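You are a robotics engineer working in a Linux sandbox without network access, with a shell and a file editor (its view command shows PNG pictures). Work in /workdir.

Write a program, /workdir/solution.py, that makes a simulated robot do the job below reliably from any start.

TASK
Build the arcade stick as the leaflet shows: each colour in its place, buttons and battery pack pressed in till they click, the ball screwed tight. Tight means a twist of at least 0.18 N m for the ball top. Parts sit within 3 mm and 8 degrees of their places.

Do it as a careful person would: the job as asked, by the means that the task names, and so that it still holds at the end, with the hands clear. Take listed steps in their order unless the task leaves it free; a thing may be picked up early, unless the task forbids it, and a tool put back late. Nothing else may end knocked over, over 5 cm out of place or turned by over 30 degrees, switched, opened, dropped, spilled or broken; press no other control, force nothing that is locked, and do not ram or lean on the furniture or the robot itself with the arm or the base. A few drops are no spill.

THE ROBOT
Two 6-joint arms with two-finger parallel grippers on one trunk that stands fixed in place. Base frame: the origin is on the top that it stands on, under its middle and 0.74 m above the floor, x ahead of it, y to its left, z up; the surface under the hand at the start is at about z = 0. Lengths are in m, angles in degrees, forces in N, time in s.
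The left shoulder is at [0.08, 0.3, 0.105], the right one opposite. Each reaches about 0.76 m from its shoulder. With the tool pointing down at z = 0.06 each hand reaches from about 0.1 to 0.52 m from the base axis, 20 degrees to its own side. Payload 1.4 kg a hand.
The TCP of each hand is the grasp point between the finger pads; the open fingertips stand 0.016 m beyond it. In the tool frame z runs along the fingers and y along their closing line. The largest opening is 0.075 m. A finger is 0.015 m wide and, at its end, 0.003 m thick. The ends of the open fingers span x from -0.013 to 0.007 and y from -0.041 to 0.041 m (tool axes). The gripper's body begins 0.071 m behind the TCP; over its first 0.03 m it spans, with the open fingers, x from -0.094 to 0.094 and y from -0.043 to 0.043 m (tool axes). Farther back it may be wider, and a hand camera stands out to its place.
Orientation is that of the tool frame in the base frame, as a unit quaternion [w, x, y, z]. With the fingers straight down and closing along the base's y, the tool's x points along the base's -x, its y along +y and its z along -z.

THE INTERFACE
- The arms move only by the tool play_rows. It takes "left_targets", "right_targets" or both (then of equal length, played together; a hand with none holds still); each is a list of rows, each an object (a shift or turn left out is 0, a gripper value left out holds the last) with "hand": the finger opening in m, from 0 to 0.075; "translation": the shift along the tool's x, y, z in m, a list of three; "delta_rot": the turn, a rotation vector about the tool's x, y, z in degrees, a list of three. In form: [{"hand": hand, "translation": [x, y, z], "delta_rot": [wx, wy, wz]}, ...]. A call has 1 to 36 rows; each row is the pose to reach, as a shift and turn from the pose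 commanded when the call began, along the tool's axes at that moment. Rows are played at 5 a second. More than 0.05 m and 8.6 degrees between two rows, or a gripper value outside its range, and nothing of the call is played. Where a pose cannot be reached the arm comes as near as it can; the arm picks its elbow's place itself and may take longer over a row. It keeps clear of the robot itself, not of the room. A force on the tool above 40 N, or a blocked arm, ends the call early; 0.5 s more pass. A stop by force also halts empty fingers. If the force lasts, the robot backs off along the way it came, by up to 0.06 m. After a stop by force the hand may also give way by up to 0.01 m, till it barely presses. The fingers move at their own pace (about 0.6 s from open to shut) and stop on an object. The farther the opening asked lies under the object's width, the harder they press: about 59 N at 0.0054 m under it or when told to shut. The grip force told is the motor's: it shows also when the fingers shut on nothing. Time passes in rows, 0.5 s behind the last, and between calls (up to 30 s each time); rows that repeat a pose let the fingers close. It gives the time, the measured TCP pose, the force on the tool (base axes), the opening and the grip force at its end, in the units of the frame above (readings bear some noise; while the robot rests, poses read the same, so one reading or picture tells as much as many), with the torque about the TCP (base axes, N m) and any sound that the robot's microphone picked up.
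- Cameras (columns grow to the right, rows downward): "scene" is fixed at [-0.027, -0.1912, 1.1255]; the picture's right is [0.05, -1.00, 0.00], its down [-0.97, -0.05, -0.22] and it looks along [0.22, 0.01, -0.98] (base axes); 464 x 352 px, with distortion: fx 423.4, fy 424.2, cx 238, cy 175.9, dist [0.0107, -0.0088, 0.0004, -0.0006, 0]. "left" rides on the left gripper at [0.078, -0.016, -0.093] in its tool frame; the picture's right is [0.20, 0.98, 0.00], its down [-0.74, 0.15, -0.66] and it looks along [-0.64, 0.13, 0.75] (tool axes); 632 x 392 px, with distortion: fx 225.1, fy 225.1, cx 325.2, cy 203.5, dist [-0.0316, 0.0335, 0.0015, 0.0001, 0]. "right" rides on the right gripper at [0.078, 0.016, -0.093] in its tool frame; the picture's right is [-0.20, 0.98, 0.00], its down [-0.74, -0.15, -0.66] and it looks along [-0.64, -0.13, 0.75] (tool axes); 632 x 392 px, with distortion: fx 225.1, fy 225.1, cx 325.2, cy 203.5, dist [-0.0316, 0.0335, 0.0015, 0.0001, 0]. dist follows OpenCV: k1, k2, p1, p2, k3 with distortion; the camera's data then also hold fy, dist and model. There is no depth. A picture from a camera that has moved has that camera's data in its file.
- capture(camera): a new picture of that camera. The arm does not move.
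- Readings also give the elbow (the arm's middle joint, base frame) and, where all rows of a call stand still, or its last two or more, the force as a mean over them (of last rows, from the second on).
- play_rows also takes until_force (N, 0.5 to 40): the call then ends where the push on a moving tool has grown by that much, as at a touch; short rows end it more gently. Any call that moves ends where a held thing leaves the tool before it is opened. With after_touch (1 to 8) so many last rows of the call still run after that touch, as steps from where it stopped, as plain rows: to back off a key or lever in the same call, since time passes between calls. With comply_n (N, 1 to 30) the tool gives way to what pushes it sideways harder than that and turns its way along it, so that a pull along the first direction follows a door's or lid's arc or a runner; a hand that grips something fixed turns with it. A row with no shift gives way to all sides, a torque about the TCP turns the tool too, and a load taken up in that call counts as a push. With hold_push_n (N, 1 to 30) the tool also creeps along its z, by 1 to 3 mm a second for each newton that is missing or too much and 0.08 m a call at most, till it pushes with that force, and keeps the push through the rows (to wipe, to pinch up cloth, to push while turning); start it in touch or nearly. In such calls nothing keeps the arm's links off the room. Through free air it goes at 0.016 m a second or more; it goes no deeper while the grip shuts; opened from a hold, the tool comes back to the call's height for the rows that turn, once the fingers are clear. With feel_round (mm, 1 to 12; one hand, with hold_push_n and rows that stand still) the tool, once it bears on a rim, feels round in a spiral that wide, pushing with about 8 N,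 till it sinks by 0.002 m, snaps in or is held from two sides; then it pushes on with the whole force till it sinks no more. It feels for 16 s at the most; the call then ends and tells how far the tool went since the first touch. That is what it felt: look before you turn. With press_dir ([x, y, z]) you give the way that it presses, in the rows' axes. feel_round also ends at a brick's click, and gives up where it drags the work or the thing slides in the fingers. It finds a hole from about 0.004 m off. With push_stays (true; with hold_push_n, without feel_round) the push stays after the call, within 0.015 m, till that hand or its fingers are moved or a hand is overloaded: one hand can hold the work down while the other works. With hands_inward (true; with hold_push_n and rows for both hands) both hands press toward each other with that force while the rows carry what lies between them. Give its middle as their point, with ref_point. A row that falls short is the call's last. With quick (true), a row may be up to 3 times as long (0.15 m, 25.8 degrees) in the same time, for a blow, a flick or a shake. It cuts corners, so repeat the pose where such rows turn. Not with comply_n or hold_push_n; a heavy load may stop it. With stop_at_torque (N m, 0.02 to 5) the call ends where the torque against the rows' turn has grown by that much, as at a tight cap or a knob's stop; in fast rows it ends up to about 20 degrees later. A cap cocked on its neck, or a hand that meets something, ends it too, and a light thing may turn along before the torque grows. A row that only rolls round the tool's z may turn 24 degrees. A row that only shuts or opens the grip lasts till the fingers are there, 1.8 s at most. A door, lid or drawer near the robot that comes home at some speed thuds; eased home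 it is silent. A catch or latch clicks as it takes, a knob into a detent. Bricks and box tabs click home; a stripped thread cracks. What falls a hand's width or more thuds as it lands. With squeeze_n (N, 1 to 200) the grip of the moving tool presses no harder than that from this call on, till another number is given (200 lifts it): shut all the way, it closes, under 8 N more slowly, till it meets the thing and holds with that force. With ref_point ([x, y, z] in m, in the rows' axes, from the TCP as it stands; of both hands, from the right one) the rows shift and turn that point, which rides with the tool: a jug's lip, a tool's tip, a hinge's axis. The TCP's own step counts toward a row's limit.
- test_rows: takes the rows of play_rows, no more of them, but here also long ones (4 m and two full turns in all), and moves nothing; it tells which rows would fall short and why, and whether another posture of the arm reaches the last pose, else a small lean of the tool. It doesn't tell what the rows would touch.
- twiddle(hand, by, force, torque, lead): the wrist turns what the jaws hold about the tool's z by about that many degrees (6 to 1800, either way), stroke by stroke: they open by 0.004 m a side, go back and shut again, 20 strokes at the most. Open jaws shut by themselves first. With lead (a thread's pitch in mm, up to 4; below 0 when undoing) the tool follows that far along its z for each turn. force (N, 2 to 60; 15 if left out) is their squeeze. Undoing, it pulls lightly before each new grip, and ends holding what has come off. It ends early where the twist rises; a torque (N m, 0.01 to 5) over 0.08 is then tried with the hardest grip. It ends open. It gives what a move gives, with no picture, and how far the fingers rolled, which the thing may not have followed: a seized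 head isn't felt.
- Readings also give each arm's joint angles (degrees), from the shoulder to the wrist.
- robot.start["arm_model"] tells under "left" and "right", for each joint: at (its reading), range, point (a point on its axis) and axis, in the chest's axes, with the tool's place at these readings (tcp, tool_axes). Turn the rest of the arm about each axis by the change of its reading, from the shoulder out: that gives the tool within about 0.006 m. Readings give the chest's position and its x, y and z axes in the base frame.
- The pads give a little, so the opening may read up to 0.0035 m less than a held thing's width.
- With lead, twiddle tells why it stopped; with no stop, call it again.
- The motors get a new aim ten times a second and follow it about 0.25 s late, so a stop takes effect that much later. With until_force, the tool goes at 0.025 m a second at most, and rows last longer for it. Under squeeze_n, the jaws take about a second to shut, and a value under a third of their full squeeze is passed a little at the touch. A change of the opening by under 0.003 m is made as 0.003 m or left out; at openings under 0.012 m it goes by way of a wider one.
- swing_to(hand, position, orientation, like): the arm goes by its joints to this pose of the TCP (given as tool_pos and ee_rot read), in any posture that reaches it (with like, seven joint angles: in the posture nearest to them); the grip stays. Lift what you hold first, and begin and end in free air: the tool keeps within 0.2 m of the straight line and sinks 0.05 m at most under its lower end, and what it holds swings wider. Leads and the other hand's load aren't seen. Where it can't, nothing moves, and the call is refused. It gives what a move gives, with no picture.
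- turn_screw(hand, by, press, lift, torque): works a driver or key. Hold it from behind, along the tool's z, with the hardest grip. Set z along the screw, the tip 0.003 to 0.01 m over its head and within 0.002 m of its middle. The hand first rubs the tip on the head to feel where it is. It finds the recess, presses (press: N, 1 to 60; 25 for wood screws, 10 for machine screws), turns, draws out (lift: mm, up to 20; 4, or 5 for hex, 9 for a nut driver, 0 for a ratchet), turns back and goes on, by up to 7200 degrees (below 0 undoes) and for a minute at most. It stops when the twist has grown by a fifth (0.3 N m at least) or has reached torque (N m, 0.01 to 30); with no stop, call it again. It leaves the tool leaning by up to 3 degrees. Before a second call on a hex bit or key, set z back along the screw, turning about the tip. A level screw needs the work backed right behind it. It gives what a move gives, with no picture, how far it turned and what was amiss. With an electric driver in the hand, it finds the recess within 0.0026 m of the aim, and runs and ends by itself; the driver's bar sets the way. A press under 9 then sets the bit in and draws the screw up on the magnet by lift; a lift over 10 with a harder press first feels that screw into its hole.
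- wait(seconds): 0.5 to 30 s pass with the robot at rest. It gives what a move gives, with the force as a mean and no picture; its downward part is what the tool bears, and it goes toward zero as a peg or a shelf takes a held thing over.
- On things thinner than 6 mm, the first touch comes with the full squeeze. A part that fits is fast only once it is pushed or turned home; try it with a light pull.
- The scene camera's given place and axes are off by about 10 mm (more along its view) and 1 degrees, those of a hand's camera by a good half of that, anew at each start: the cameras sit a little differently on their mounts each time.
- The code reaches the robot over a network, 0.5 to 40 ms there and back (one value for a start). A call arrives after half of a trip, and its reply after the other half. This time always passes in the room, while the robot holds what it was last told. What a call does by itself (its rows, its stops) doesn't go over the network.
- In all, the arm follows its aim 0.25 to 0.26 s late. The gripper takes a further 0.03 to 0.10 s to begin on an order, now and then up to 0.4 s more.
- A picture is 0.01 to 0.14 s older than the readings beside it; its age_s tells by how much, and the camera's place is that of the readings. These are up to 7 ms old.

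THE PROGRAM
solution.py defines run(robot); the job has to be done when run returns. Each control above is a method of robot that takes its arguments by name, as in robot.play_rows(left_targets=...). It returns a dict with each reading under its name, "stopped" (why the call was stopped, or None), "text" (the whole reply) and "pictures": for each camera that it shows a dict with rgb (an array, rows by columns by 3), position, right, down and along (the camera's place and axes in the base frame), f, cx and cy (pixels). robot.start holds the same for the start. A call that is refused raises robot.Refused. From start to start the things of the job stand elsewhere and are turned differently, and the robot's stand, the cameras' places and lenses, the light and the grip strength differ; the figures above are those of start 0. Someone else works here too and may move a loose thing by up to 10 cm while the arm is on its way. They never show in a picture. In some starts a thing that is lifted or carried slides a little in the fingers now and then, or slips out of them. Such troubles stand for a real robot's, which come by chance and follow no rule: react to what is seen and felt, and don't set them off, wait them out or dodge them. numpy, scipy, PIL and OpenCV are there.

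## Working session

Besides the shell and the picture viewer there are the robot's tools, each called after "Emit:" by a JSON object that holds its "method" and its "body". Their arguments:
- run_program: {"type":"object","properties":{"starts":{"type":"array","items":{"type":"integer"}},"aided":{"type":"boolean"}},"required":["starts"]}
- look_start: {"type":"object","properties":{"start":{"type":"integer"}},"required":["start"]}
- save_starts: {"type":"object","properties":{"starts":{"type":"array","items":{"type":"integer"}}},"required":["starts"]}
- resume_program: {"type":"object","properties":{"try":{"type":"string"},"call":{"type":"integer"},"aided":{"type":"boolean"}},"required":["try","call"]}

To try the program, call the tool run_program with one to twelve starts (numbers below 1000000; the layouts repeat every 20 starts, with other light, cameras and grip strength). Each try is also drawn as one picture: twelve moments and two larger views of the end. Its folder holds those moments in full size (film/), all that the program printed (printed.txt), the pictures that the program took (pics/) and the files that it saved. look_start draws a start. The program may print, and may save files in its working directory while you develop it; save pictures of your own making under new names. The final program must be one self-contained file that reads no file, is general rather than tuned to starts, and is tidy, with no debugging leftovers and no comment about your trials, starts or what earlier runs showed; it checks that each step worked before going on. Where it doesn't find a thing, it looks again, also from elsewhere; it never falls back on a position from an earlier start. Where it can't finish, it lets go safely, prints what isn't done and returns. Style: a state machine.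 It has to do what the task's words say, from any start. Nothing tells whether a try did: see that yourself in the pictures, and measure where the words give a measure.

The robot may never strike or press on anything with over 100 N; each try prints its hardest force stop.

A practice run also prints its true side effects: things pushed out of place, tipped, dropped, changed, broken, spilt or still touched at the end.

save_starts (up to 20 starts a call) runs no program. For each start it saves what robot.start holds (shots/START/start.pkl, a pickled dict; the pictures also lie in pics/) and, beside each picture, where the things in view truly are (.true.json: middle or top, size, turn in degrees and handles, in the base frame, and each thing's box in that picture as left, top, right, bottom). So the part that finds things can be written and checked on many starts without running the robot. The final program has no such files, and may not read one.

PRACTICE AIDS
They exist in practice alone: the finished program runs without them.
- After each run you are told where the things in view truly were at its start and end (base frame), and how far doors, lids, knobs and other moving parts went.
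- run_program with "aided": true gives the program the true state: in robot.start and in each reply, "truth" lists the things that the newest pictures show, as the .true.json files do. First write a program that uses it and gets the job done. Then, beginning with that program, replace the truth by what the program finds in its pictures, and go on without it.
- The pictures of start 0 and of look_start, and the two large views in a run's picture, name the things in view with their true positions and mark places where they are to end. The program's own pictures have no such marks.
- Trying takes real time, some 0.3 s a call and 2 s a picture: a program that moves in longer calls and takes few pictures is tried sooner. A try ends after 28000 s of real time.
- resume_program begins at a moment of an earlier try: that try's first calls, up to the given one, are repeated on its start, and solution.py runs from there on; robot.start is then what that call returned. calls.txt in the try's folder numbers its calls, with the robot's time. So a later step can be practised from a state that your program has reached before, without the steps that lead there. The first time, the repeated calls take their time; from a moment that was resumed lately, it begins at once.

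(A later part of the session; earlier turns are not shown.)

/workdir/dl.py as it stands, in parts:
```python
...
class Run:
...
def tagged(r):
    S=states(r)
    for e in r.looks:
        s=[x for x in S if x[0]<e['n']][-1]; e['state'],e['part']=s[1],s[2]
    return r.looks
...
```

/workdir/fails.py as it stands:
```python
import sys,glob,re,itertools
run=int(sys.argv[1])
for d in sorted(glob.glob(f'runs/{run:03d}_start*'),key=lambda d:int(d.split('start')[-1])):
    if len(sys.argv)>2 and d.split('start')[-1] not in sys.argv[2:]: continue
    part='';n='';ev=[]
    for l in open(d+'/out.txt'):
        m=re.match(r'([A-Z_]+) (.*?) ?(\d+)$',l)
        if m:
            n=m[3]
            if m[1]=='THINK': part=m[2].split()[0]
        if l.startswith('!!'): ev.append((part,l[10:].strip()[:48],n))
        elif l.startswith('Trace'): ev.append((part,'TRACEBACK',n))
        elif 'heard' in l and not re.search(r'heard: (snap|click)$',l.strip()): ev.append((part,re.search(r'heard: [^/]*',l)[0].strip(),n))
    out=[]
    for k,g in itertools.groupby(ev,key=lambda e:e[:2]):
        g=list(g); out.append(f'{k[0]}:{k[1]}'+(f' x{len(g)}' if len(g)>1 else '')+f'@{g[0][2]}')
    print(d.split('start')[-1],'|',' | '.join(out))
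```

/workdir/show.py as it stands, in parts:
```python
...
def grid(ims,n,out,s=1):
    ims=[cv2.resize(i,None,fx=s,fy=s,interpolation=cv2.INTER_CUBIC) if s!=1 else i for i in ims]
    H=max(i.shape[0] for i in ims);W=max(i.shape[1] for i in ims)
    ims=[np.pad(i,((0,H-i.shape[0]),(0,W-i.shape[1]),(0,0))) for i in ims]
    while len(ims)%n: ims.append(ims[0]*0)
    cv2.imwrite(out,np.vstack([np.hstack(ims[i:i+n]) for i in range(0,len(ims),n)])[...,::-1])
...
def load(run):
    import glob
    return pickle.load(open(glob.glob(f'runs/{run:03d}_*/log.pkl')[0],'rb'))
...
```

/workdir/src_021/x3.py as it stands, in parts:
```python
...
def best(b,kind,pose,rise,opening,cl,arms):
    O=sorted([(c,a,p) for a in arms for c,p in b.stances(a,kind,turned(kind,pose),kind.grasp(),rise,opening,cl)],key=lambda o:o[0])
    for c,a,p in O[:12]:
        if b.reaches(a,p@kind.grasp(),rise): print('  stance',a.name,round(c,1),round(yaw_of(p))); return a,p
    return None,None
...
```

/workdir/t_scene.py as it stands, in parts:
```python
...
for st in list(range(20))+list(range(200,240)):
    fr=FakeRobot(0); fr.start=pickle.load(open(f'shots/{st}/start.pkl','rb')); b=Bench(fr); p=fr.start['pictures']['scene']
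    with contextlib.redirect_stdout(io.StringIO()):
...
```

Emit:
{"method": "run_program", "body": {"starts": [300,301,302,303,304,305,306,307,308,309,310,311], "aided": true}}

```text
start 300: the program ran to its end; ended at 1054 s after 639 calls; force stops 0; side effects: none; picture: runs/028_start300/film.png
truly, at the start (base frame, m): arcade stick case middle [0.211, -0.311, 0.044], turned -89.0 degrees; dust cover middle [0.346, -0.24, 0.004], turned -60.0 degrees; lever sleeve middle [0.386, -0.121, 0.011], turned -85.0 degrees; red arcade button middle [0.266, -0.523, 0.014], turned -98.0 degrees; yellow arcade button middle [0.173, -0.068, 0.014], turned -67.0 degrees; green arcade button middle [0.268, -0.648, 0.014], turned -116.0 degrees; blue arcade button middle [0.171, -0.125, 0.014], turned -88.0 degrees; orange arcade button middle [0.135, -0.615, 0.014], turned -91.0 degrees; white arcade button middle [0.245, -0.069, 0.014], turned -91.0 degrees; purple arcade button middle [0.257, -0.121, 0.014], turned -98.0 degrees; pink arcade button middle [0.074, -0.482, 0.014], turned -112.0 degrees; small black button middle [0.269, -0.589, 0.014], turned -85.0 degrees; small black button middle [0.319, -0.572, 0.014], turned -72.0 degrees; battery pack middle [0.373, -0.557, 0.016], turned -94.0 degrees; ball top middle [0.385, -0.044, 0.016], turned -97.0 degrees; leaflet middle [0.541, -0.339, 0.133], turned -95.0 degrees
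truly, at the end (base frame, m): arcade stick case middle [0.211, -0.312, 0.044], turned -89.0 degrees; dust cover middle [0.188, -0.217, 0.05], turned -89.0 degrees; red arcade button middle [0.215, -0.3, 0.046], turned -65.0 degrees; yellow arcade button middle [0.226, -0.343, 0.046], turned -55.0 degrees; green arcade button middle [0.227, -0.387, 0.046], turned -105.0 degrees; blue arcade button middle [0.221, -0.431, 0.046], turned 63.0 degrees; orange arcade button middle [0.169, -0.3, 0.046], turned -150.0 degrees; white arcade button middle [0.18, -0.344, 0.046], turned 140.0 degrees; purple arcade button middle [0.181, -0.388, 0.046], turned 93.0 degrees; pink arcade button middle [0.175, -0.432, 0.046], turned -131.0 degrees; small black button middle [0.275, -0.373, 0.046], turned -54.0 degrees; small black button middle [0.276, -0.419, 0.046], turned 37.0 degrees; battery pack middle [0.266, -0.236, 0.042], turned -89.0 degrees; ball top middle [0.188, -0.217, 0.091], turned -146.0 degrees; leaflet middle [0.541, -0.339, 0.133], turned -95.0 degrees
The arcade stick is built.
END calls 639 pics 111 real 1028 sim 1054.2

start 301: the program ran to its end; ended at 1070 s after 651 calls; force stops 0; side effects: none; picture: runs/028_start301/film.png
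truly, at the start (base frame, m): arcade stick case middle [0.255, -0.221, 0.044], turned -89.0 degrees; dust cover middle [0.26, 0.029, 0.004], turned -91.0 degrees; lever sleeve middle [0.368, 0.018, 0.011], turned -115.0 degrees; red arcade button middle [0.261, -0.442, 0.014], turned -93.0 degrees; yellow arcade button middle [0.143, 0.051, 0.014], turned -89.0 degrees; green arcade button middle [0.261, -0.524, 0.014], turned -93.0 degrees; blue arcade button middle [0.094, -0.144, 0.014], turned -104.0 degrees; orange arcade button middle [0.069, -0.456, 0.014], turned -69.0 degrees; white arcade button middle [0.202, 0.057, 0.014], turned -69.0 degrees; purple arcade button middle [0.381, -0.128, 0.014], turned -89.0 degrees; pink arcade button middle [0.167, -0.457, 0.014], turned -93.0 degrees; small black button middle [0.379, -0.418, 0.014], turned -95.0 degrees; small black button middle [0.381, -0.495, 0.014], turned -55.0 degrees; battery pack middle [0.473, -0.441, 0.016], turned -59.0 degrees; ball top middle [0.395, -0.063, 0.016], turned -73.0 degrees; folded white t-shirt middle [0.294, 0.22, 0.031], turned -89.0 degrees
truly, at the end (base frame, m): arcade stick case middle [0.255, -0.221, 0.044], turned -89.0 degrees; dust cover middle [0.232, -0.126, 0.05], turned -91.0 degrees; lever sleeve middle [0.232, -0.126, 0.065], turned 130.0 degrees; red arcade button middle [0.259, -0.209, 0.046], turned 33.0 degrees; yellow arcade button middle [0.27, -0.253, 0.046], turned -101.0 degrees; green arcade button middle [0.27, -0.297, 0.046], turned -33.0 degrees; blue arcade button middle [0.265, -0.341, 0.046], turned 96.0 degrees; orange arcade button middle [0.213, -0.21, 0.046], turned 62.0 degrees; white arcade button middle [0.224, -0.254, 0.046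], turned 118.0 degrees; purple arcade button middle [0.224, -0.298, 0.046], turned -126.0 degrees; pink arcade button middle [0.219, -0.342, 0.046], turned 169.0 degrees; small black button middle [0.319, -0.282, 0.046], turned -24.0 degrees; small black button middle [0.32, -0.328, 0.046], turned 36.0 degrees; battery pack middle [0.31, -0.145, 0.042], turned 91.0 degrees; ball top middle [0.232, -0.126, 0.091], turned -145.0 degrees; leaflet middle [0.563, -0.133, 0.133], turned -91.0 degrees
The arcade stick is built.
END calls 651 pics 115 real 1060 sim 1070.3

start 302: the program ran to its end; ended at 1302 s after 789 calls; force stops 0; side effects: none; picture: runs/028_start302/film.png
truly, at the start (base frame, m): arcade stick case middle [0.282, -0.144, 0.044], turned -94.0 degrees; dust cover middle [0.34, 0.085, 0.004], turned -63.0 degrees; lever sleeve middle [0.31, 0.139, 0.011], turned -61.0 degrees; red arcade button middle [0.249, -0.337, 0.014], turned -99.0 degrees; yellow arcade button middle [0.153, 0.148, 0.014], turned -60.0 degrees; green arcade button middle [0.256, -0.414, 0.014], turned -107.0 degrees; blue arcade button middle [0.099, 0.008, 0.014], turned -97.0 degrees; white arcade button middle [0.238, 0.136, 0.014], turned -126.0 degrees; purple arcade button middle [0.254, 0.059, 0.014], turned -92.0 degrees; small black button middle [0.393, -0.345, 0.014], turned -69.0 degrees; small black button middle [0.313, -0.451, 0.014], turned -83.0 degrees; battery pack middle [0.384, -0.421, 0.016], turned -83.0 degrees; ball top middle [0.425, 0.126, 0.016], turned -100.0 degrees; folded white t-shirt middle [0.294, 0.32, 0.031], turned -89.0 degrees; folded yellow t-shirt middle [0.286, 0.312, 0.01], turned -91.0 degrees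; leaflet middle [0.555, -0.179, 0.133], turned -98.0 degrees
truly, at the end (base frame, m): arcade stick case middle [0.283, -0.144, 0.044], turned -94.0 degrees; dust cover middle [0.267, -0.047, 0.05], turned -156.0 degrees; lever sleeve middle [0.267, -0.047, 0.065], turned 151.0 degrees; red arcade button middle [0.288, -0.132, 0.046], turned 38.0 degrees; yellow arcade button middle [0.295, -0.176, 0.046], turned -15.0 degrees; green arcade button middle [0.292, -0.22, 0.046], turned -12.0 degrees; blue arcade button middle [0.283, -0.264, 0.046], turned 99.0 degrees; orange arcade button middle [0.242, -0.129, 0.046], turned 74.0 degrees; white arcade button middle [0.249, -0.173, 0.046], turned -170.0 degrees; purple arcade button middle [0.246, -0.217, 0.046], turned -96.0 degrees; pink arcade button middle [0.237, -0.261, 0.046], turned -132.0 degrees; small black button middle [0.338, -0.256, 0.046], turned -33.0 degrees; small black button middle [0.341, -0.21, 0.046], turned -58.0 degrees; battery pack middle [0.344, -0.073, 0.042], turned 86.0 degrees; ball top middle [0.267, -0.047, 0.091], turned 84.0 degrees; folded white t-shirt middle [0.294, 0.32, 0.031], turned -89.0 degrees
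The arcade stick is built.
END calls 789 pics 115 real 1263 sim 1302.1

start 303: the program ran to its end; ended at 1207 s after 718 calls; force stops 0; side effects: none; picture: runs/028_start303/film.png
truly, at the start (base frame, m): arcade stick case middle [0.258, -0.023, 0.044], turned -85.0 degrees; dust cover middle [0.321, 0.182, 0.004], turned -110.0 degrees; lever sleeve middle [0.404, 0.112, 0.011], turned -113.0 degrees; red arcade button middle [0.371, -0.252, 0.014], turned -89.0 degrees; yellow arcade button middle [0.124, 0.21, 0.014], turned -115.0 degrees; green arcade button middle [0.25, -0.266, 0.014], turned -74.0 degrees; blue arcade button middle [0.076, 0.077, 0.014], turned -71.0 degrees; orange arcade button middle [0.141, -0.298, 0.014], turned -71.0 degrees; white arcade button middle [0.217, 0.247, 0.014], turned -110.0 degrees; purple arcade button middle [0.239, 0.181, 0.014], turned -122.0 degrees; pink arcade button middle [0.094, -0.152, 0.014], turned -96.0 degrees; small black button middle [0.307, -0.25, 0.014], turned -68.0 degrees; small black button middle [0.324, -0.332, 0.014], turned -55.0 degrees; battery pack middle [0.466, -0.236, 0.016], turned -75.0 degrees; ball top middle [0.392, 0.252, 0.016], turned -99.0 degrees; folded white t-shirt middle [0.294, 0.42, 0.031], turned -89.0 degrees
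truly, at the end (base frame, m): arcade stick case middle [0.258, -0.023, 0.044], turned -85.0 degrees; dust cover middle [0.227, 0.07, 0.05], turned 176.0 degrees; lever sleeve middle [0.227, 0.069, 0.065], turned -70.0 degrees; red arcade button middle [0.261, -0.011, 0.046], turned -44.0 degrees; yellow arcade button middle [0.275, -0.054, 0.046], turned -39.0 degrees; green arcade button middle [0.279, -0.097, 0.046], turned 93.0 degrees; blue arcade button middle [0.277, -0.142, 0.046], turned 22.0 degrees; orange arcade button middle [0.215, -0.015, 0.046], turned 64.0 degrees; white arcade button middle [0.229, -0.058, 0.046], turned 116.0 degrees; purple arcade button middle [0.233, -0.102, 0.047], turned -135.0 degrees; pink arcade button middle [0.232, -0.146, 0.046], turned -51.0 degrees; small black button middle [0.327, -0.079, 0.046], turned -33.0 degrees; small black button middle [0.331, -0.125, 0.046], turned 30.0 degrees; battery pack middle [0.307, 0.057, 0.042], turned -84.0 degrees; ball top middle [0.227, 0.069, 0.091], turned -52.0 degrees; folded white t-shirt middle [0.294, 0.42, 0.031], turned -89.0 degrees
The arcade stick is built.
END calls 718 pics 110 real 1150 sim 1206.7

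start 304: the program ran to its end; ended at 1073 s after 633 calls; force stops 0; side effects: none; picture: runs/028_start304/film.png
truly, at the start (base frame, m): arcade stick case middle [0.228, -0.334, 0.044], turned -91.0 degrees; dust cover middle [0.361, -0.23, 0.004], turned -88.0 degrees; lever sleeve middle [0.219, -0.066, 0.011], turned -106.0 degrees; red arcade button middle [0.266, -0.53, 0.014], turned -72.0 degrees; yellow arcade button middle [0.067, -0.091, 0.014], turned -58.0 degrees; green arcade button middle [0.249, -0.602, 0.014], turned -89.0 degrees; blue arcade button middle [0.138, -0.109, 0.014], turned -105.0 degrees; orange arcade button middle [0.111, -0.586, 0.014], turned -97.0 degrees; white arcade button middle [0.203, -0.111, 0.014], turned -80.0 degrees; purple arcade button middle [0.266, -0.118, 0.014], turned -103.0 degrees; pink arcade button middle [0.185, -0.559, 0.014], turned -105.0 degrees; small black button middle [0.387, -0.547, 0.014], turned -84.0 degrees; small black button middle [0.365, -0.629, 0.014], turned -61.0 degrees; battery pack middle [0.372, -0.458, 0.016], turned -84.0 degrees; ball top middle [0.398, -0.071, 0.016], turned -96.0 degrees; folded white t-shirt middle [0.294, 0.12, 0.031], turned -89.0 degrees
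truly, at the end (base frame, m): arcade stick case middle [0.228, -0.334, 0.044], turned -91.0 degrees; dust cover middle [0.209, -0.239, 0.05], turned -70.0 degrees; lever sleeve middle [0.208, -0.239, 0.065], turned -176.0 degrees; red arcade button middle [0.232, -0.322, 0.046], turned -7.0 degrees; yellow arcade button middle [0.242, -0.367, 0.046], turned 9.0 degrees; green arcade button middle [0.241, -0.411, 0.046], turned 169.0 degrees; blue arcade button middle [0.234, -0.455, 0.046], turned 154.0 degrees; orange arcade button middle [0.186, -0.322, 0.046], turned -128.0 degrees; white arcade button middle [0.196, -0.366, 0.046], turned 131.0 degrees; purple arcade button middle [0.195, -0.41, 0.046], turned 83.0 degrees; pink arcade button middle [0.188, -0.454, 0.046], turned 165.0 degrees; small black button middle [0.289, -0.444, 0.046], turned 83.0 degrees; small black button middle [0.29, -0.398, 0.046], turned 68.0 degrees; battery pack middle [0.286, -0.26, 0.042], turned -91.0 degrees; ball top middle [0.208, -0.239, 0.091], turned 133.0 degrees; leaflet middle [0.523, -0.392, 0.133], turned -88.0 degrees
The arcade stick is built.
END calls 633 pics 107 real 1071 sim 1073.3

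start 305: the program ran to its end; ended at 1097 s after 680 calls; force stops 0; side effects: none; picture: runs/028_start305/film.png
truly, at the start (base frame, m): arcade stick case middle [0.232, -0.313, 0.044], turned -87.0 degrees; dust cover middle [0.378, -0.207, 0.004], turned -115.0 degrees; lever sleeve middle [0.393, -0.093, 0.011], turned -87.0 degrees; red arcade button middle [0.265, -0.51, 0.014], turned -96.0 degrees; yellow arcade button middle [0.104, -0.039, 0.014], turned -86.0 degrees; green arcade button middle [0.268, -0.625, 0.014], turned -93.0 degrees; blue arcade button middle [0.167, -0.113, 0.014], turned -98.0 degrees; orange arcade button middle [0.183, -0.635, 0.014], turned -58.0 degrees; white arcade button middle [0.373, -0.039, 0.014], turned -106.0 degrees; purple arcade button middle [0.262, -0.113, 0.014], turned -76.0 degrees; pink arcade button middle [0.079, -0.473, 0.014], turned -55.0 degrees; small black button middle [0.397, -0.464, 0.014], turned -94.0 degrees; small black button middle [0.381, -0.627, 0.014], turned -62.0 degrees; battery pack middle [0.377, -0.538, 0.016], turned -73.0 degrees; ball top middle [0.396, -0.141, 0.016], turned -56.0 degrees; leaflet middle [0.573, -0.278, 0.133], turned -96.0 degrees
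truly, at the end (base frame, m): arcade stick case middle [0.232, -0.313, 0.044], turned -87.0 degrees; lever sleeve middle [0.205, -0.219, 0.065], turned -164.0 degrees; red arcade button middle [0.236, -0.301, 0.046], turned 38.0 degrees; yellow arcade button middle [0.248, -0.344, 0.046], turned 108.0 degrees; green arcade button middle [0.251, -0.388, 0.046], turned -38.0 degrees; blue arcade button middle [0.247, -0.432, 0.046], turned -144.0 degrees; white arcade button middle [0.202, -0.347, 0.046], turned 157.0 degrees; purple arcade button middle [0.205, -0.391, 0.046], turned -112.0 degrees; pink arcade button middle [0.201, -0.435, 0.046], turned -61.0 degrees; small black button middle [0.301, -0.417, 0.046], turned 71.0 degrees; small black button middle [0.299, -0.371, 0.046], turned -77.0 degrees; battery pack middle [0.284, -0.235, 0.042], turned -87.0 degrees; ball top middle [0.205, -0.219, 0.091], turned -127.0 degrees; leaflet middle [0.573, -0.278, 0.133], turned -96.0 degrees
The arcade stick is built.
END calls 680 pics 110 real 1041 sim 1096.8

start 306: the program ran to its end; ended at 1080 s after 670 calls; force stops 0; side effects: none; picture: runs/028_start306/film.png
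truly, at the start (base frame, m): arcade stick case middle [0.252, -0.027, 0.044], turned -97.0 degrees; dust cover middle [0.369, 0.179, 0.004], turned -92.0 degrees; lever sleeve middle [0.315, 0.178, 0.011], turned -107.0 degrees; red arcade button middle [0.245, -0.245, 0.014], turned -70.0 degrees; yellow arcade button middle [0.098, 0.127, 0.014], turned -71.0 degrees; green arcade button middle [0.255, -0.329, 0.014], turned -72.0 degrees; blue arcade button middle [0.193, 0.208, 0.014], turned -69.0 degrees; orange arcade button middle [0.188, -0.299, 0.014], turned -81.0 degrees; white arcade button middle [0.274, 0.231, 0.014], turned -88.0 degrees; purple arcade button middle [0.262, 0.181, 0.014], turned -92.0 degrees; pink arcade button middle [0.099, -0.162, 0.014], turned -90.0 degrees; small black button middle [0.391, -0.199, 0.014], turned -81.0 degrees; small black button middle [0.444, -0.276, 0.014], turned -80.0 degrees; battery pack middle [0.376, -0.272, 0.016], turned -86.0 degrees; ball top middle [0.383, 0.254, 0.016], turned -99.0 degrees; folded white t-shirt middle [0.294, 0.42, 0.031], turned -89.0 degrees
truly, at the end (base frame, m): arcade stick case middle [0.251, -0.026, 0.044], turned -97.0 degrees; dust cover middle [0.241, 0.071, 0.05], turned -75.0 degrees; lever sleeve middle [0.241, 0.071, 0.065], turned -145.0 degrees; red arcade button middle [0.257, -0.015, 0.046], turned -17.0 degrees; yellow arcade button middle [0.262, -0.06, 0.046], turned 31.0 degrees; green arcade button middle [0.256, -0.103, 0.046], turned 21.0 degrees; blue arcade button middle [0.245, -0.146, 0.046], turned -66.0 degrees; orange arcade button middle [0.211, -0.009, 0.046], turned -28.0 degrees; white arcade button middle [0.216, -0.054, 0.047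], turned -166.0 degrees; purple arcade button middle [0.211, -0.098, 0.046], turned 131.0 degrees; pink arcade button middle [0.2, -0.141, 0.046], turned -117.0 degrees; small black button middle [0.301, -0.141, 0.046], turned 62.0 degrees; small black button middle [0.307, -0.095, 0.046], turned -37.0 degrees; battery pack middle [0.316, 0.042, 0.042], turned -97.0 degrees; ball top middle [0.241, 0.071, 0.091], turned 141.0 degrees; folded white t-shirt middle [0.294, 0.42, 0.031], turned -89.0 degrees
The arcade stick is built.
END calls 670 pics 107 real 1037 sim 1079.5

start 307: the program ran to its end; ended at 1046 s after 655 calls; force stops 0; side effects: none; picture: runs/028_start307/film.png
truly, at the start (base frame, m): arcade stick case middle [0.263, -0.231, 0.044], turned -79.0 degrees; dust cover middle [0.29, -0.013, 0.004], turned -100.0 degrees; lever sleeve middle [0.353, -0.037, 0.011], turned -84.0 degrees; red arcade button middle [0.269, -0.443, 0.014], turned -81.0 degrees; yellow arcade button middle [0.072, -0.078, 0.014], turned -71.0 degrees; green arcade button middle [0.247, -0.542, 0.014], turned -99.0 degrees; blue arcade button middle [0.112, -0.014, 0.014], turned -93.0 degrees; orange arcade button middle [0.129, -0.482, 0.014], turned -80.0 degrees; white arcade button middle [0.237, 0.056, 0.014], turned -115.0 degrees; purple arcade button middle [0.227, -0.019, 0.014], turned -111.0 degrees; pink arcade button middle [0.212, -0.472, 0.014], turned -78.0 degrees; small black button middle [0.347, -0.449, 0.014], turned -101.0 degrees; small black button middle [0.305, -0.518, 0.014], turned -83.0 degrees; battery pack middle [0.409, -0.454, 0.016], turned -85.0 degrees; ball top middle [0.403, 0.003, 0.016], turned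 -76.0 degrees; folded white t-shirt middle [0.294, 0.22, 0.031], turned -89.0 degrees
truly, at the end (base frame, m): arcade stick case middle [0.263, -0.232, 0.044], turned -79.0 degrees; dust cover middle [0.223, -0.142, 0.05], turned -139.0 degrees; lever sleeve middle [0.223, -0.143, 0.065], turned -102.0 degrees; red arcade button middle [0.264, -0.219, 0.046], turned -49.0 degrees; yellow arcade button middle [0.283, -0.26, 0.046], turned 30.0 degrees; green arcade button middle [0.291, -0.303, 0.046], turned 142.0 degrees; blue arcade button middle [0.294, -0.348, 0.046], turned -92.0 degrees; orange arcade button middle [0.219, -0.228, 0.046], turned -88.0 degrees; white arcade button middle [0.238, -0.269, 0.046], turned -115.0 degrees; purple arcade button middle [0.246, -0.312, 0.046], turned -179.0 degrees; pink arcade button middle [0.249, -0.357, 0.046], turned -177.0 degrees; small black button middle [0.337, -0.28, 0.046], turned -10.0 degrees; small black button middle [0.346, -0.325, 0.046], turned -11.0 degrees; battery pack middle [0.303, -0.147, 0.042], turned -79.0 degrees; ball top middle [0.223, -0.143, 0.091], turned 174.0 degrees; leaflet middle [0.568, -0.164, 0.133], turned -93.0 degrees
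The arcade stick is built.
END calls 655 pics 108 real 1044 sim 1045.8

start 308: the program ran to its end; ended at 1067 s after 639 calls; force stops 0; side effects: none; picture: runs/028_start308/film.png
truly, at the start (base frame, m): arcade stick case middle [0.226, -0.337, 0.044], turned -93.0 degrees; dust cover middle [0.358, -0.202, 0.004], turned -97.0 degrees; lever sleeve middle [0.306, -0.112, 0.011], turned -92.0 degrees; red arcade button middle [0.251, -0.546, 0.014], turned -89.0 degrees; yellow arcade button middle [0.105, -0.098, 0.014], turned -54.0 degrees; green arcade button middle [0.252, -0.637, 0.014], turned -83.0 degrees; blue arcade button middle [0.079, -0.163, 0.014], turned -105.0 degrees; orange arcade button middle [0.068, -0.515, 0.014], turned -116.0 degrees; white arcade button middle [0.179, -0.081, 0.014], turned -100.0 degrees; purple arcade button middle [0.241, -0.08, 0.014], turned -77.0 degrees; pink arcade button middle [0.132, -0.555, 0.014], turned -84.0 degrees; small black button middle [0.373, -0.522, 0.014], turned -80.0 degrees; small black button middle [0.425, -0.509, 0.014], turned -82.0 degrees; battery pack middle [0.442, -0.579, 0.016], turned -85.0 degrees; ball top middle [0.382, -0.074, 0.016], turned -78.0 degrees; leaflet middle [0.537, -0.262, 0.133], turned -87.0 degrees
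truly, at the end (base frame, m): arcade stick case middle [0.226, -0.338, 0.044], turned -92.0 degrees; dust cover middle [0.208, -0.242, 0.05], turned -89.0 degrees; lever sleeve middle [0.208, -0.242, 0.065], turned -178.0 degrees; red arcade button middle [0.23, -0.326, 0.046], turned -72.0 degrees; yellow arcade button middle [0.238, -0.37, 0.046], turned 172.0 degrees; green arcade button middle [0.236, -0.414, 0.046], turned -154.0 degrees; blue arcade button middle [0.228, -0.458, 0.046], turned 92.0 degrees; orange arcade button middle [0.184, -0.324, 0.046], turned -49.0 degrees; white arcade button middle [0.192, -0.368, 0.046], turned 180.0 degrees; purple arcade button middle [0.19, -0.412, 0.046], turned -72.0 degrees; pink arcade button middle [0.182, -0.456, 0.046], turned -145.0 degrees; small black button middle [0.286, -0.402, 0.046], turned -133.0 degrees; small black button middle [0.284, -0.448, 0.046], turned 44.0 degrees; battery pack middle [0.285, -0.265, 0.042], turned -93.0 degrees; ball top middle [0.208, -0.242, 0.091], turned -175.0 degrees; leaflet middle [0.537, -0.262, 0.133], turned -87.0 degrees
The arcade stick is built.
END calls 639 pics 110 real 1053 sim 1067.3

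start 309: the program ran to its end; ended at 1106 s after 689 calls; force stops 0; side effects: none; picture: runs/028_start309/film.png
truly, at the start (base frame, m): arcade stick case middle [0.21, -0.226, 0.044], turned -91.0 degrees; dust cover middle [0.409, -0.043, 0.004], turned -69.0 degrees; lever sleeve middle [0.352, -0.067, 0.011], turned -104.0 degrees; red arcade button middle [0.246, -0.445, 0.014], turned -68.0 degrees; yellow arcade button middle [0.174, 0.046, 0.014], turned -92.0 degrees; green arcade button middle [0.27, -0.542, 0.014], turned -93.0 degrees; blue arcade button middle [0.136, -0.012, 0.014], turned -87.0 degrees; orange arcade button middle [0.163, -0.498, 0.014], turned -101.0 degrees; white arcade button middle [0.245, 0.038, 0.014], turned -99.0 degrees; purple arcade button middle [0.214, -0.031, 0.014], turned -83.0 degrees; pink arcade button middle [0.101, -0.441, 0.014], turned -91.0 degrees; small black button middle [0.319, -0.434, 0.014], turned -88.0 degrees; small black button middle [0.354, -0.482, 0.014], turned -71.0 degrees; battery pack middle [0.371, -0.391, 0.016], turned -91.0 degrees; ball top middle [0.467, -0.002, 0.016], turned -86.0 degrees; leaflet middle [0.539, -0.301, 0.133], turned -95.0 degrees
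truly, at the end (base frame, m): arcade stick case middle [0.21, -0.226, 0.044], turned -91.0 degrees; dust cover middle [0.19, -0.13, 0.05], turned -159.0 degrees; red arcade button middle [0.214, -0.214, 0.046], turned -18.0 degrees; blue arcade button middle [0.217, -0.346, 0.046], turned -87.0 degrees; orange arcade button middle [0.168, -0.213, 0.046], turned -110.0 degrees; pink arcade button middle [0.171, -0.345, 0.046], turned -2.0 degrees; small black button middle [0.272, -0.289, 0.046], turned -18.0 degrees; small black button middle [0.272, -0.335, 0.046], turned -79.0 degrees; battery pack middle [0.267, -0.151, 0.042], turned -91.0 degrees; ball top middle [0.19, -0.13, 0.091], turned 98.0 degrees; leaflet middle [0.539, -0.301, 0.133], turned -95.0 degrees
The arcade stick is built.
END calls 689 pics 115 real 1084 sim 1106.4

start 310: the program ran to its end; ended at 1147 s after 661 calls; force stops 0; side effects: none; picture: runs/028_start310/film.png
truly, at the start (base frame, m): arcade stick case middle [0.263, -0.042, 0.044], turned -87.0 degrees; dust cover middle [0.315, 0.162, 0.004], turned -71.0 degrees; lever sleeve middle [0.321, 0.269, 0.011], turned -81.0 degrees; red arcade button middle [0.245, -0.243, 0.014], turned -92.0 degrees; yellow arcade button middle [0.099, 0.126, 0.014], turned -113.0 degrees; green arcade button middle [0.241, -0.299, 0.014], turned -98.0 degrees; blue arcade button middle [0.182, 0.209, 0.014], turned -117.0 degrees; orange arcade button middle [0.118, -0.171, 0.014], turned -61.0 degrees; white arcade button middle [0.372, 0.247, 0.014], turned -76.0 degrees; purple arcade button middle [0.256, 0.216, 0.014], turned -84.0 degrees; pink arcade button middle [0.177, -0.242, 0.014], turned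 -95.0 degrees; small black button middle [0.353, -0.241, 0.014], turned -106.0 degrees; small black button middle [0.315, -0.34, 0.014], turned -70.0 degrees; battery pack middle [0.386, -0.316, 0.016], turned -105.0 degrees; ball top middle [0.393, 0.186, 0.016], turned -113.0 degrees; folded white t-shirt middle [0.294, 0.42, 0.031], turned -89.0 degrees
truly, at the end (base frame, m): arcade stick case middle [0.263, -0.042, 0.044], turned -87.0 degrees; dust cover middle [0.235, 0.051, 0.05], turned -150.0 degrees; lever sleeve middle [0.236, 0.051, 0.065], turned -91.0 degrees; red arcade button middle [0.267, -0.03, 0.046], turned 50.0 degrees; yellow arcade button middle [0.279, -0.073, 0.046], turned 18.0 degrees; green arcade button middle [0.282, -0.117, 0.046], turned 14.0 degrees; blue arcade button middle [0.278, -0.161, 0.046], turned -122.0 degrees; orange arcade button middle [0.221, -0.033, 0.046], turned -90.0 degrees; white arcade button middle [0.233, -0.076, 0.047], turned -114.0 degrees; purple arcade button middle [0.236, -0.12, 0.046], turned 148.0 degrees; pink arcade button middle [0.233, -0.164, 0.046], turned 47.0 degrees; small black button middle [0.33, -0.1, 0.046], turned -4.0 degrees; small black button middle [0.333, -0.146, 0.046], turned 13.0 degrees; battery pack middle [0.315, 0.036, 0.042], turned 93.0 degrees; ball top middle [0.236, 0.051, 0.091], turned -53.0 degrees; folded white t-shirt middle [0.294, 0.42, 0.031], turned -89.0 degrees
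The arcade stick is built.
END calls 661 pics 107 real 1124 sim 1146.7

start 311: the program ran to its end; ended at 1215 s after 736 calls; force stops 0; side effects: none; picture: runs/028_start311/film.png
truly, at the start (base frame, m): arcade stick case middle [0.256, -0.024, 0.044], turned -79.0 degrees; dust cover middle [0.336, 0.194, 0.004], turned -85.0 degrees; lever sleeve middle [0.368, 0.258, 0.011], turned -101.0 degrees; red arcade button middle [0.243, -0.233, 0.014], turned -101.0 degrees; yellow arcade button middle [0.182, 0.238, 0.014], turned -111.0 degrees; green arcade button middle [0.265, -0.302, 0.014], turned -68.0 degrees; blue arcade button middle [0.204, 0.182, 0.014], turned -86.0 degrees; orange arcade button middle [0.156, -0.331, 0.014], turned -72.0 degrees; white arcade button middle [0.262, 0.263, 0.014], turned -79.0 degrees; purple arcade button middle [0.263, 0.189, 0.014], turned -85.0 degrees; pink arcade button middle [0.101, -0.126, 0.014], turned -113.0 degrees; small black button middle [0.301, -0.227, 0.014], turned -58.0 degrees; small black button middle [0.32, -0.314, 0.014], turned -92.0 degrees; battery pack middle [0.385, -0.285, 0.016], turned -73.0 degrees; ball top middle [0.417, 0.198, 0.016], turned -115.0 degrees; folded white t-shirt middle [0.294, 0.42, 0.031], turned -89.0 degrees
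truly, at the end (base frame, m): arcade stick case middle [0.256, -0.024, 0.044], turned -79.0 degrees; dust cover middle [0.216, 0.066, 0.05], turned -84.0 degrees; lever sleeve middle [0.216, 0.065, 0.065], turned -112.0 degrees; red arcade button middle [0.258, -0.011, 0.046], turned -29.0 degrees; yellow arcade button middle [0.276, -0.052, 0.046], turned 171.0 degrees; green arcade button middle [0.284, -0.096, 0.046], turned 53.0 degrees; blue arcade button middle [0.287, -0.14, 0.046], turned -70.0 degrees; orange arcade button middle [0.213, -0.02, 0.046], turned 18.0 degrees; white arcade button middle [0.231, -0.061, 0.046], turned -117.0 degrees; purple arcade button middle [0.239, -0.104, 0.046], turned 146.0 degrees; pink arcade button middle [0.242, -0.149, 0.046], turned -111.0 degrees; small black button middle [0.339, -0.118, 0.046], turned 14.0 degrees; small black button middle [0.33, -0.072, 0.046], turned -32.0 degrees; battery pack middle [0.297, 0.061, 0.042], turned 101.0 degrees; ball top middle [0.216, 0.065, 0.091], turned 154.0 degrees; folded white t-shirt middle [0.294, 0.42, 0.031], turned -89.0 degrees
The arcade stick is built.
END calls 736 pics 111 real 1148 sim 1214.5
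```

```bash
cd /workdir && python fails.py 028 | head -80; grep -c EXCEPTION runs/028_start*/out.txt; ls runs/028_start301
```

```text
300 | 
301 | red:not where it was x2@80
302 | pink:set down for a new grasp@363 | select:it does not go in x3@470 | dust:it does not go in@564 | ball:it does not go in@656
303 | orange:set down for a new grasp@243
304 | 
305 | yellow:set down for a new grasp@146
306 | 
307 | sleeve:it does not go in@524
308 | green:not where it was@148 | sleeve:it does not go in@509
309 | green:not where it was@145 | green:set down for a new grasp@166 | ball:set down for a new grasp@559
310 | 
311 | orange:set down for a new grasp@262 | start:it does not go in@533
runs/028_start300/out.txt:0
runs/028_start301/out.txt:0
runs/028_start302/out.txt:0
runs/028_start303/out.txt:0
runs/028_start304/out.txt:0
runs/028_start305/out.txt:0
runs/028_start306/out.txt:0
runs/028_start307/out.txt:0
runs/028_start308/out.txt:0
runs/028_start309/out.txt:0
runs/028_start310/out.txt:0
runs/028_start311/out.txt:0
calls.txt
film
film.png
log.pkl
out.txt
pics
printed.txt
solution.py
```

View /workdir/runs/028_start301/film.png

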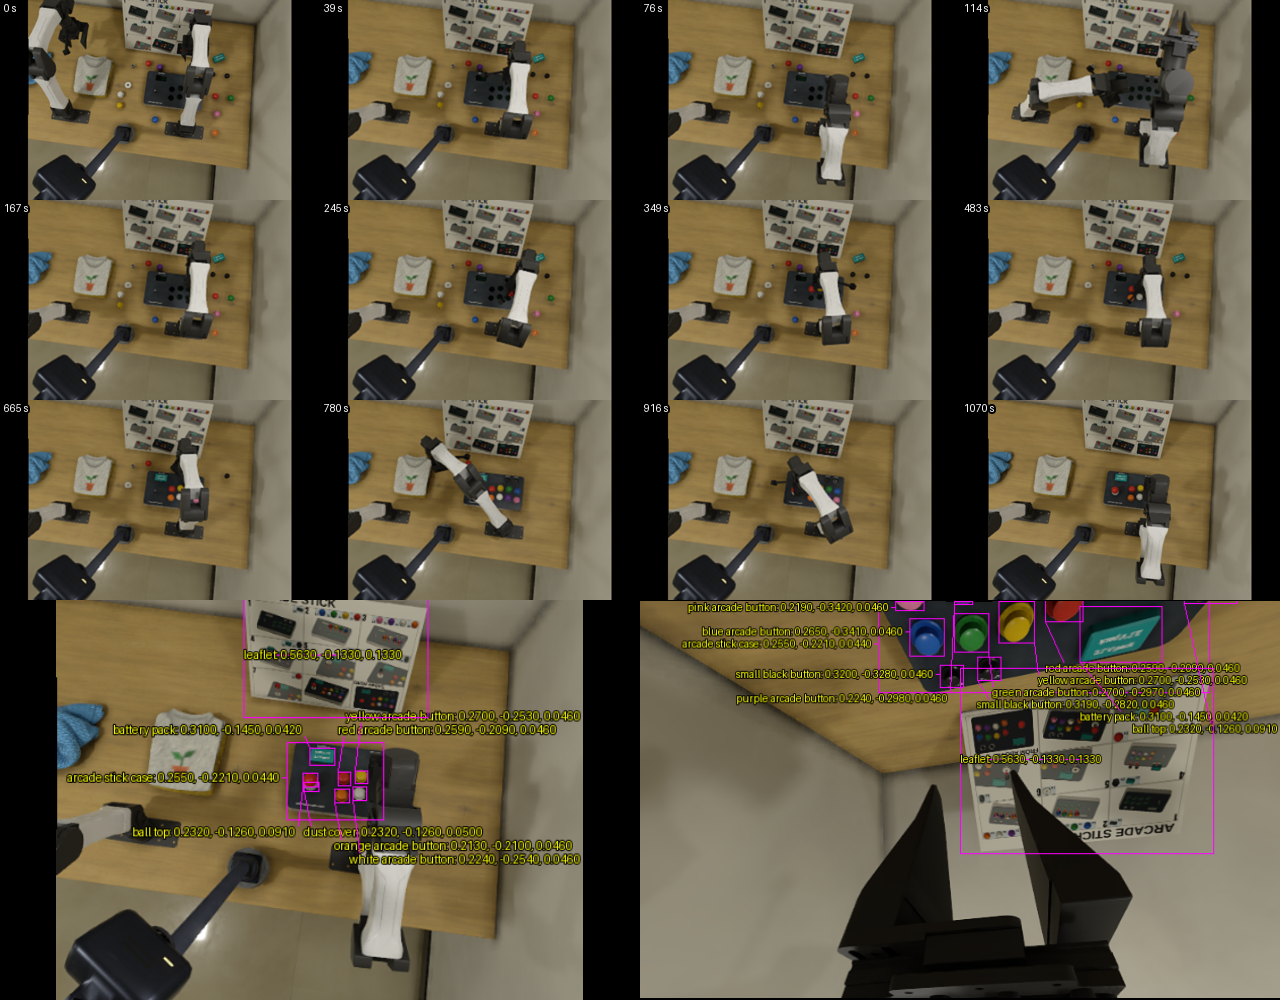

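```bash
cd /workdir && ls runs/028_start301/film; ls v | head -50; cat pics.py; python - <<'EOF'
import json,glob
j=json.load(open(glob.glob('shots/1/pics/*scene*.true.json')[0]))
for t in j if isinstance(j,list) else j.get('things',j):
    if 'pack' in t['name'] or 'case' in t['name'] or 'leaflet' in t['name'] or 'black' in t['name']: print(t)
EOF
```

```text
00_0s.png
01_39s.png
02_76s.png
03_114s.png
04_167s.png
05_245s.png
06_349s.png
07_483s.png
08_665s.png
09_780s.png
10_916s.png
11_1070s.png
a.png
b.png
scene0.png
scene1.png
scene2.png
scene3.png
scene4.png
from dl import *
import sys
# pics.py run st:n st:n ...   (first look at or after call n)
run=int(sys.argv[1]); ims=[]; R={}
for a in sys.argv[2:]:
    st,n=map(int,a.split(':')); r=R.setdefault(st,None) or Run(run,st); R[st]=r; tagged(r)
    e=[e for e in r.looks if e['n']>=n][0]; im=flip(((img(r.view(e))/255.)**(1/1.25)*255).astype('u1')); cv2.putText(im,f"{st}:{e['n']} {e['h']} {e['state']} {e['part']}",(5,15),0,.5,(0,255,255)); ims.append(im)
grid(ims,2,'v/a.png')
{'name': 'arcade stick case', 'centre': [0.255, -0.221, 0.044], 'size': [0.3, 0.18, 0.088], 'yaw': -89.0, 'tilt': 0, 'foot_top_z': [0.0, 0.088], 'box': [207, 147, 324, 235]}
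{'name': 'small black button', 'centre': [0.379, -0.418, 0.014], 'size': [0.028, 0.028, 0.029], 'yaw': -95.0, 'tilt': 0, 'foot_top_z': [0.0, 0.029], 'box': [274, 140, 283, 148]}
{'name': 'small black button', 'centre': [0.381, -0.495, 0.014], 'size': [0.028, 0.028, 0.029], 'yaw': -55.0, 'tilt': 0, 'foot_top_z': [0.0, 0.029], 'box': [289, 131, 297, 140]}
{'name': 'battery pack', 'centre': [0.473, -0.441, 0.016], 'size': [0.062, 0.036, 0.032], 'yaw': -59.0, 'tilt': 0, 'foot_top_z': [0.0, 0.032], 'box': [254, 121, 268, 139]}
{'name': 'leaflet', 'centre': [0.563, -0.133, 0.133], 'size': [0.42, 0.193, 0.265], 'yaw': -91.0, 'tilt': 0, 'foot_top_z': [0.0, 0.265], 'box': [80, 54, 242, 207]}
```

Emit:
{"method": "look_start", "body": {"start": 301}}

```text
time_s: 0.0
left_tool_pos: [0.398, 0.2946, 0.1155]
left_ee_rot: [-0.004, -0.001, 1.0, -0.006]
left_ft_force: [0.3, 0.7, -0.4]
left_wrist_torque: [-0.01, 0.0, 0.0]
left_opening: 0.0752
left_finger_force: 0.1
left_joint angles: [0.5, 25.1, 0.0, 76.2, 79.2, 89.3, 0.6]
left_elbow: [0.192, 0.299, 0.3439]
right_tool_pos: [0.3995, -0.2954, 0.1199]
right_ee_rot: [-0.008, 0.002, 1.0, 0.004]
right_ft_force: [0.1, 0.3, 0.3]
right_wrist_torque: [-0.02, 0.03, 0.0]
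right_opening: 0.0752
right_finger_force: 0.1
right_joint angles: [0.4, 26.0, 0.0, 73.8, 81.1, 89.5, 0.6]
right_elbow: [0.196, -0.2988, 0.342]
chest position: [-0.0001, 0.0, 0.1049]
chest axes: [[1.0, 0.0, 0.0], [0.0, 1.0, 0.0], [0.0, 0.0, 1.0]]
pictures: runs/029_start301/pics/000_scene.png, runs/029_start301/pics/000_right.png, runs/029_start301/pics/000_left.png
```

View /workdir/runs/029_start301/pics/000_scene.png

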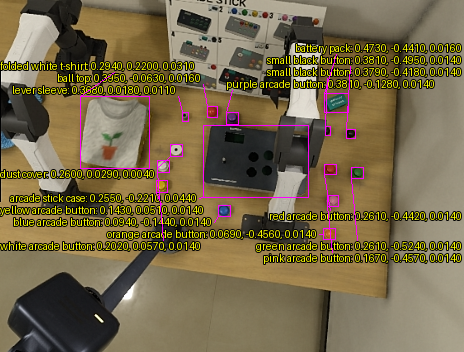

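View /workdir/runs/029_start301/pics/000_right.png

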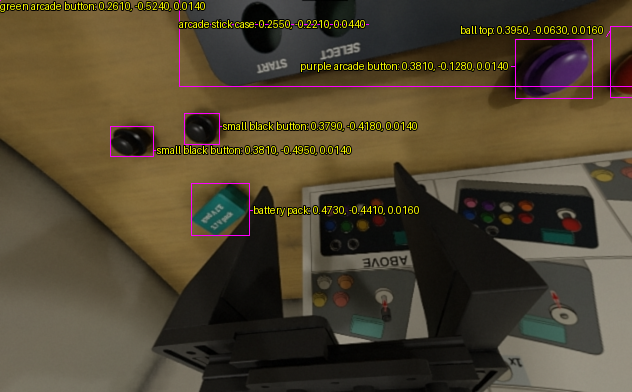

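```bash
cd /workdir && cat dl.py | head -60; python - <<'EOF'
from dl import *
r=Run(28,301); tagged(r)
for e in r.looks: print(e['n'],e['h'],e['state'],e['part'],e['who'],e['index']) if e['n']<90 or 'pack' in str(e['part']) else None
EOF
```

```text
from S import *
from show import *
import glob
np.set_printoptions(suppress=True,linewidth=220,precision=2)
def mm(x): return np.asarray(x)*([1e3,1e3,1e3,1,1,1] if len(x)==6 else 1e3)
import S as _S; _S.mm=mm
class Run:
    def __init__(s,run,st):
        s.dir=f'runs/{run:03d}_start{st}'; s.L=pickle.load(open(s.dir+'/log.pkl','rb')); s.st=st
        s.caps=[e for e in s.L if e['call']=='capture']; s.files=sorted((f for f in glob.glob(s.dir+'/pics/*.png') if not f.split('/')[-1].startswith('000')),key=lambda f:int(f.split('/')[-1].split('_')[0]))
        s.looks=[e for e in s.L if e['call']=='look']; s.truth={}
        for e in s.caps:
            for t in e['r'].get('truth') or []: s.truth[(t['name'],)+((tuple(np.round(t['centre'][:2],2)),) if 'small' in t['name'] else ())]=t
    def pic(s,index):
        e=s.caps[index-1]; p=dict(e['r']['pictures'][e['kw']['camera']]); p['rgb']=cv2.imread(s.files[index-1])[...,::-1].copy(); return p
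    def view(s,e,mount=None):
        v=View(s.pic(e['index'])); v.pose=e['pose'].copy(); m=e['mount'] if mount is None else mount
        v.hidden=v.covered([carry(inv(m),p) for p in fingers(e['opening'])+[PALM]],2); return v
def runs(run): return [Run(run,int(d.split('start')[-1])) for d in sorted(glob.glob(f'runs/{run:03d}_start*'))]
def img(v): return (v.rgb*v.wood).clip(0,255).astype('u1')
class FakeRobot:
    def __init__(s,st): s.start=pickle.load(open(f'shots/{st%20}/start.pkl','rb'))
def survey_views(r):
    """calibrated views of a run of x1, in the true frame"""
    c=r.truth[('arcade stick case',)]; case=shift(*c['centre'][:2],.048)@turn('z',c['yaw']); F={e['index']:e['fit'] for e in r.L if e['call']=='casefit'}; out=[]
    for h in SIDES:
        E=[e for e in r.looks if e['h']==h and e['index'] in F]; G=[e for e in E if F[e['index']]['hits']>150 and F[e['index']]['share']>.8]
        if len(G)<2: continue
        a=Arm(FakeRobot(r.st),h); a.mount=E[0]['mount']; a.calibrate([(e['q'],case@inv(F[e['index']]['pose'])) for e in G[:4]])
        for e in E:
            v=r.view(e); v.pose=a.tool_at(e['q'])@a.mount; v.h=h; v.e=e; out.append(v)
    return out,case
def tname(n):
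    if 'arcade button' in n: return n.split()[0],BIG_BUTTON
    return {'dust cover':('white',COVER),'lever sleeve':('grey',SLEEVE),'small black button':('black',SMALL_BUTTON),'battery pack':('teal',PACK),'ball top':('red',BALL)}.get(n,(None,None))
def truths(r): return [(t['name'],*tname(t['name']),shift(*t['centre'][:2])@turn('z',t['yaw'])) for t in r.truth.values() if tname(t['name'])[0]]
def zoom(v,pose,pieces,half=45,s=5,draw=True,gain=1.5,raw=None):
    c=v.pixels(carry(pose,np.vstack(pieces)).mean(0)); x,y=np.round(c).astype(int).clip(0,[631,391])
    im=(np.pad(img(v) if raw is None else raw,((half,half),(half,half),(0,0)))[y:y+2*half,x:x+2*half]/255.)**(1/gain)*255
    im=cv2.resize(im.astype('u1'),None,fx=s,fy=s,interpolation=cv2.INTER_CUBIC)
    if draw:
        _,px,_=in_picture(v,pose,np.vstack([silhouette(pose,p,.001,DARK) for p in pieces]),pieces)
        for p in px: cv2.circle(im,tuple(np.round((p-[x-half,y-half]+.5)*s-.5).astype(int)),1,(0,255,255),-1)
    return flip(im)
import re
def states(r):
    """call number -> (state, part)"""
    out=[];part=''
    for l in open(r.dir+'/out.txt'):
        m=re.match(r'([A-Z_]+) (.*?) ?(\d+)$',l)
        if m and m[1]!="END":
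            if m[1]=='THINK': part=m[2]
            out.append((int(m[3]),m[1],part))
    return out
def tagged(r):
    S=states(r)
    for e in r.looks:
        s=[x for x in S if x[0]<e['n']][-1]; e['state'],e['part']=s[1],s[2]
    return r.looks
PART={p[0]:Part(*p) for p in LEAFLET}
4 left PREPARE  find_camera 1
6 left PREPARE  find_camera 2
8 left PREPARE  find_camera 3
10 left PREPARE  find_camera 4
14 right PREPARE  find_camera 5
16 right PREPARE  find_camera 6
18 right PREPARE  find_camera 7
20 right PREPARE  find_camera 8
26 right CALIBRATE  glance 10
28 right CALIBRATE  glance 11
31 right CALIBRATE  visit 12
34 right CALIBRATE  visit 13
37 right CALIBRATE  visit 14
41 right CALIBRATE  visit 15
52 left CALIBRATE  glance 17
54 left CALIBRATE  glance 18
58 left CALIBRATE  visit 19
61 left CALIBRATE  visit 20
64 left CALIBRATE  visit 21
68 left CALIBRATE  visit 22
83 right APPROACH red button approach 24
89 right APPROACH red button approach 25
377 right APPROACH battery pack approach 80
379 right STRADDLE battery pack straddle 81
387 right TAKE battery pack take 82
394 right BRING battery pack look_at_work 83
396 right ALIGN battery pack look_at_work 84
403 right PRESS battery pack look_at_work 85
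```

```bash
cd /workdir && python pics.py 28 301:377 301:379 301:403 300:400
```

```text
(no output)
```

View /workdir/v/a.png

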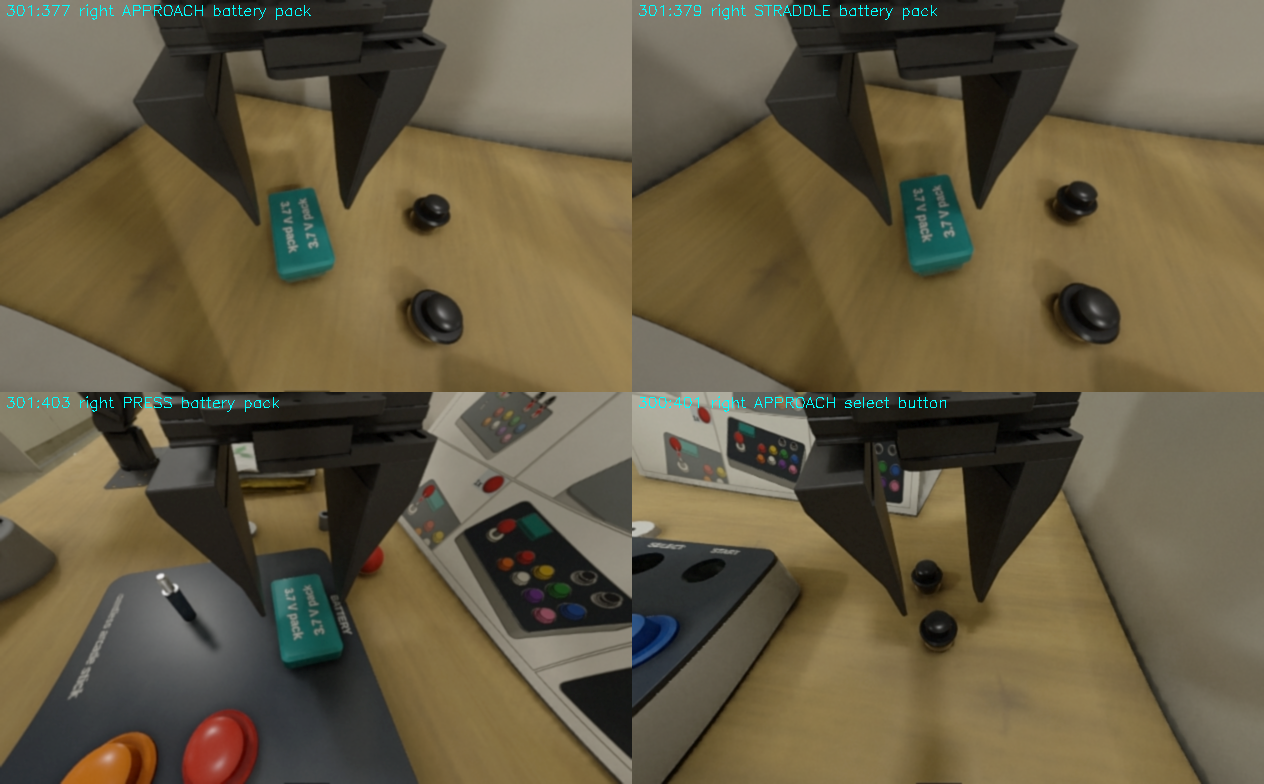

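```bash
cd /workdir && python - <<'EOF'
import json,glob,cv2,numpy as np,pickle
from S import *
from show import grid
ims=[]
for st in range(20):
    S0=pickle.load(open(f'shots/{st}/start.pkl','rb')); best=None
    T={t['name']:t for f in glob.glob(f'shots/{st}/pics/*.true.json') for t in json.load(open(f))}
    L=T.get('leaflet')
    for cam in ('left','right'):
        f=glob.glob(f'shots/{st}/pics/*{cam}*.true.json')[0]
        for t in json.load(open(f)):
            if t['name']=='leaflet':
                l,tp,r,b=t['box']; a=(r-l)*(b-tp)
                if best is None or a>best[0]: best=(a,cam,t['box'])
    if best is None: continue
    im=S0['pictures'][best[1]]['rgb'][::-1,::-1].copy()
    im=((im[60:300]/255.)**(1/1.5)*255).astype('u1'); cv2.putText(im,str(st),(5,20),0,.7,(0,255,255),2); ims.append(im)
grid(ims[:10],2,'v/a.png'); grid(ims[10:],2,'v/b.png')
EOF
```

```text
Traceback (most recent call last):
  File "<stdin>", line 7, in <module>
TypeError: string indices must be integers, not 'str'
```

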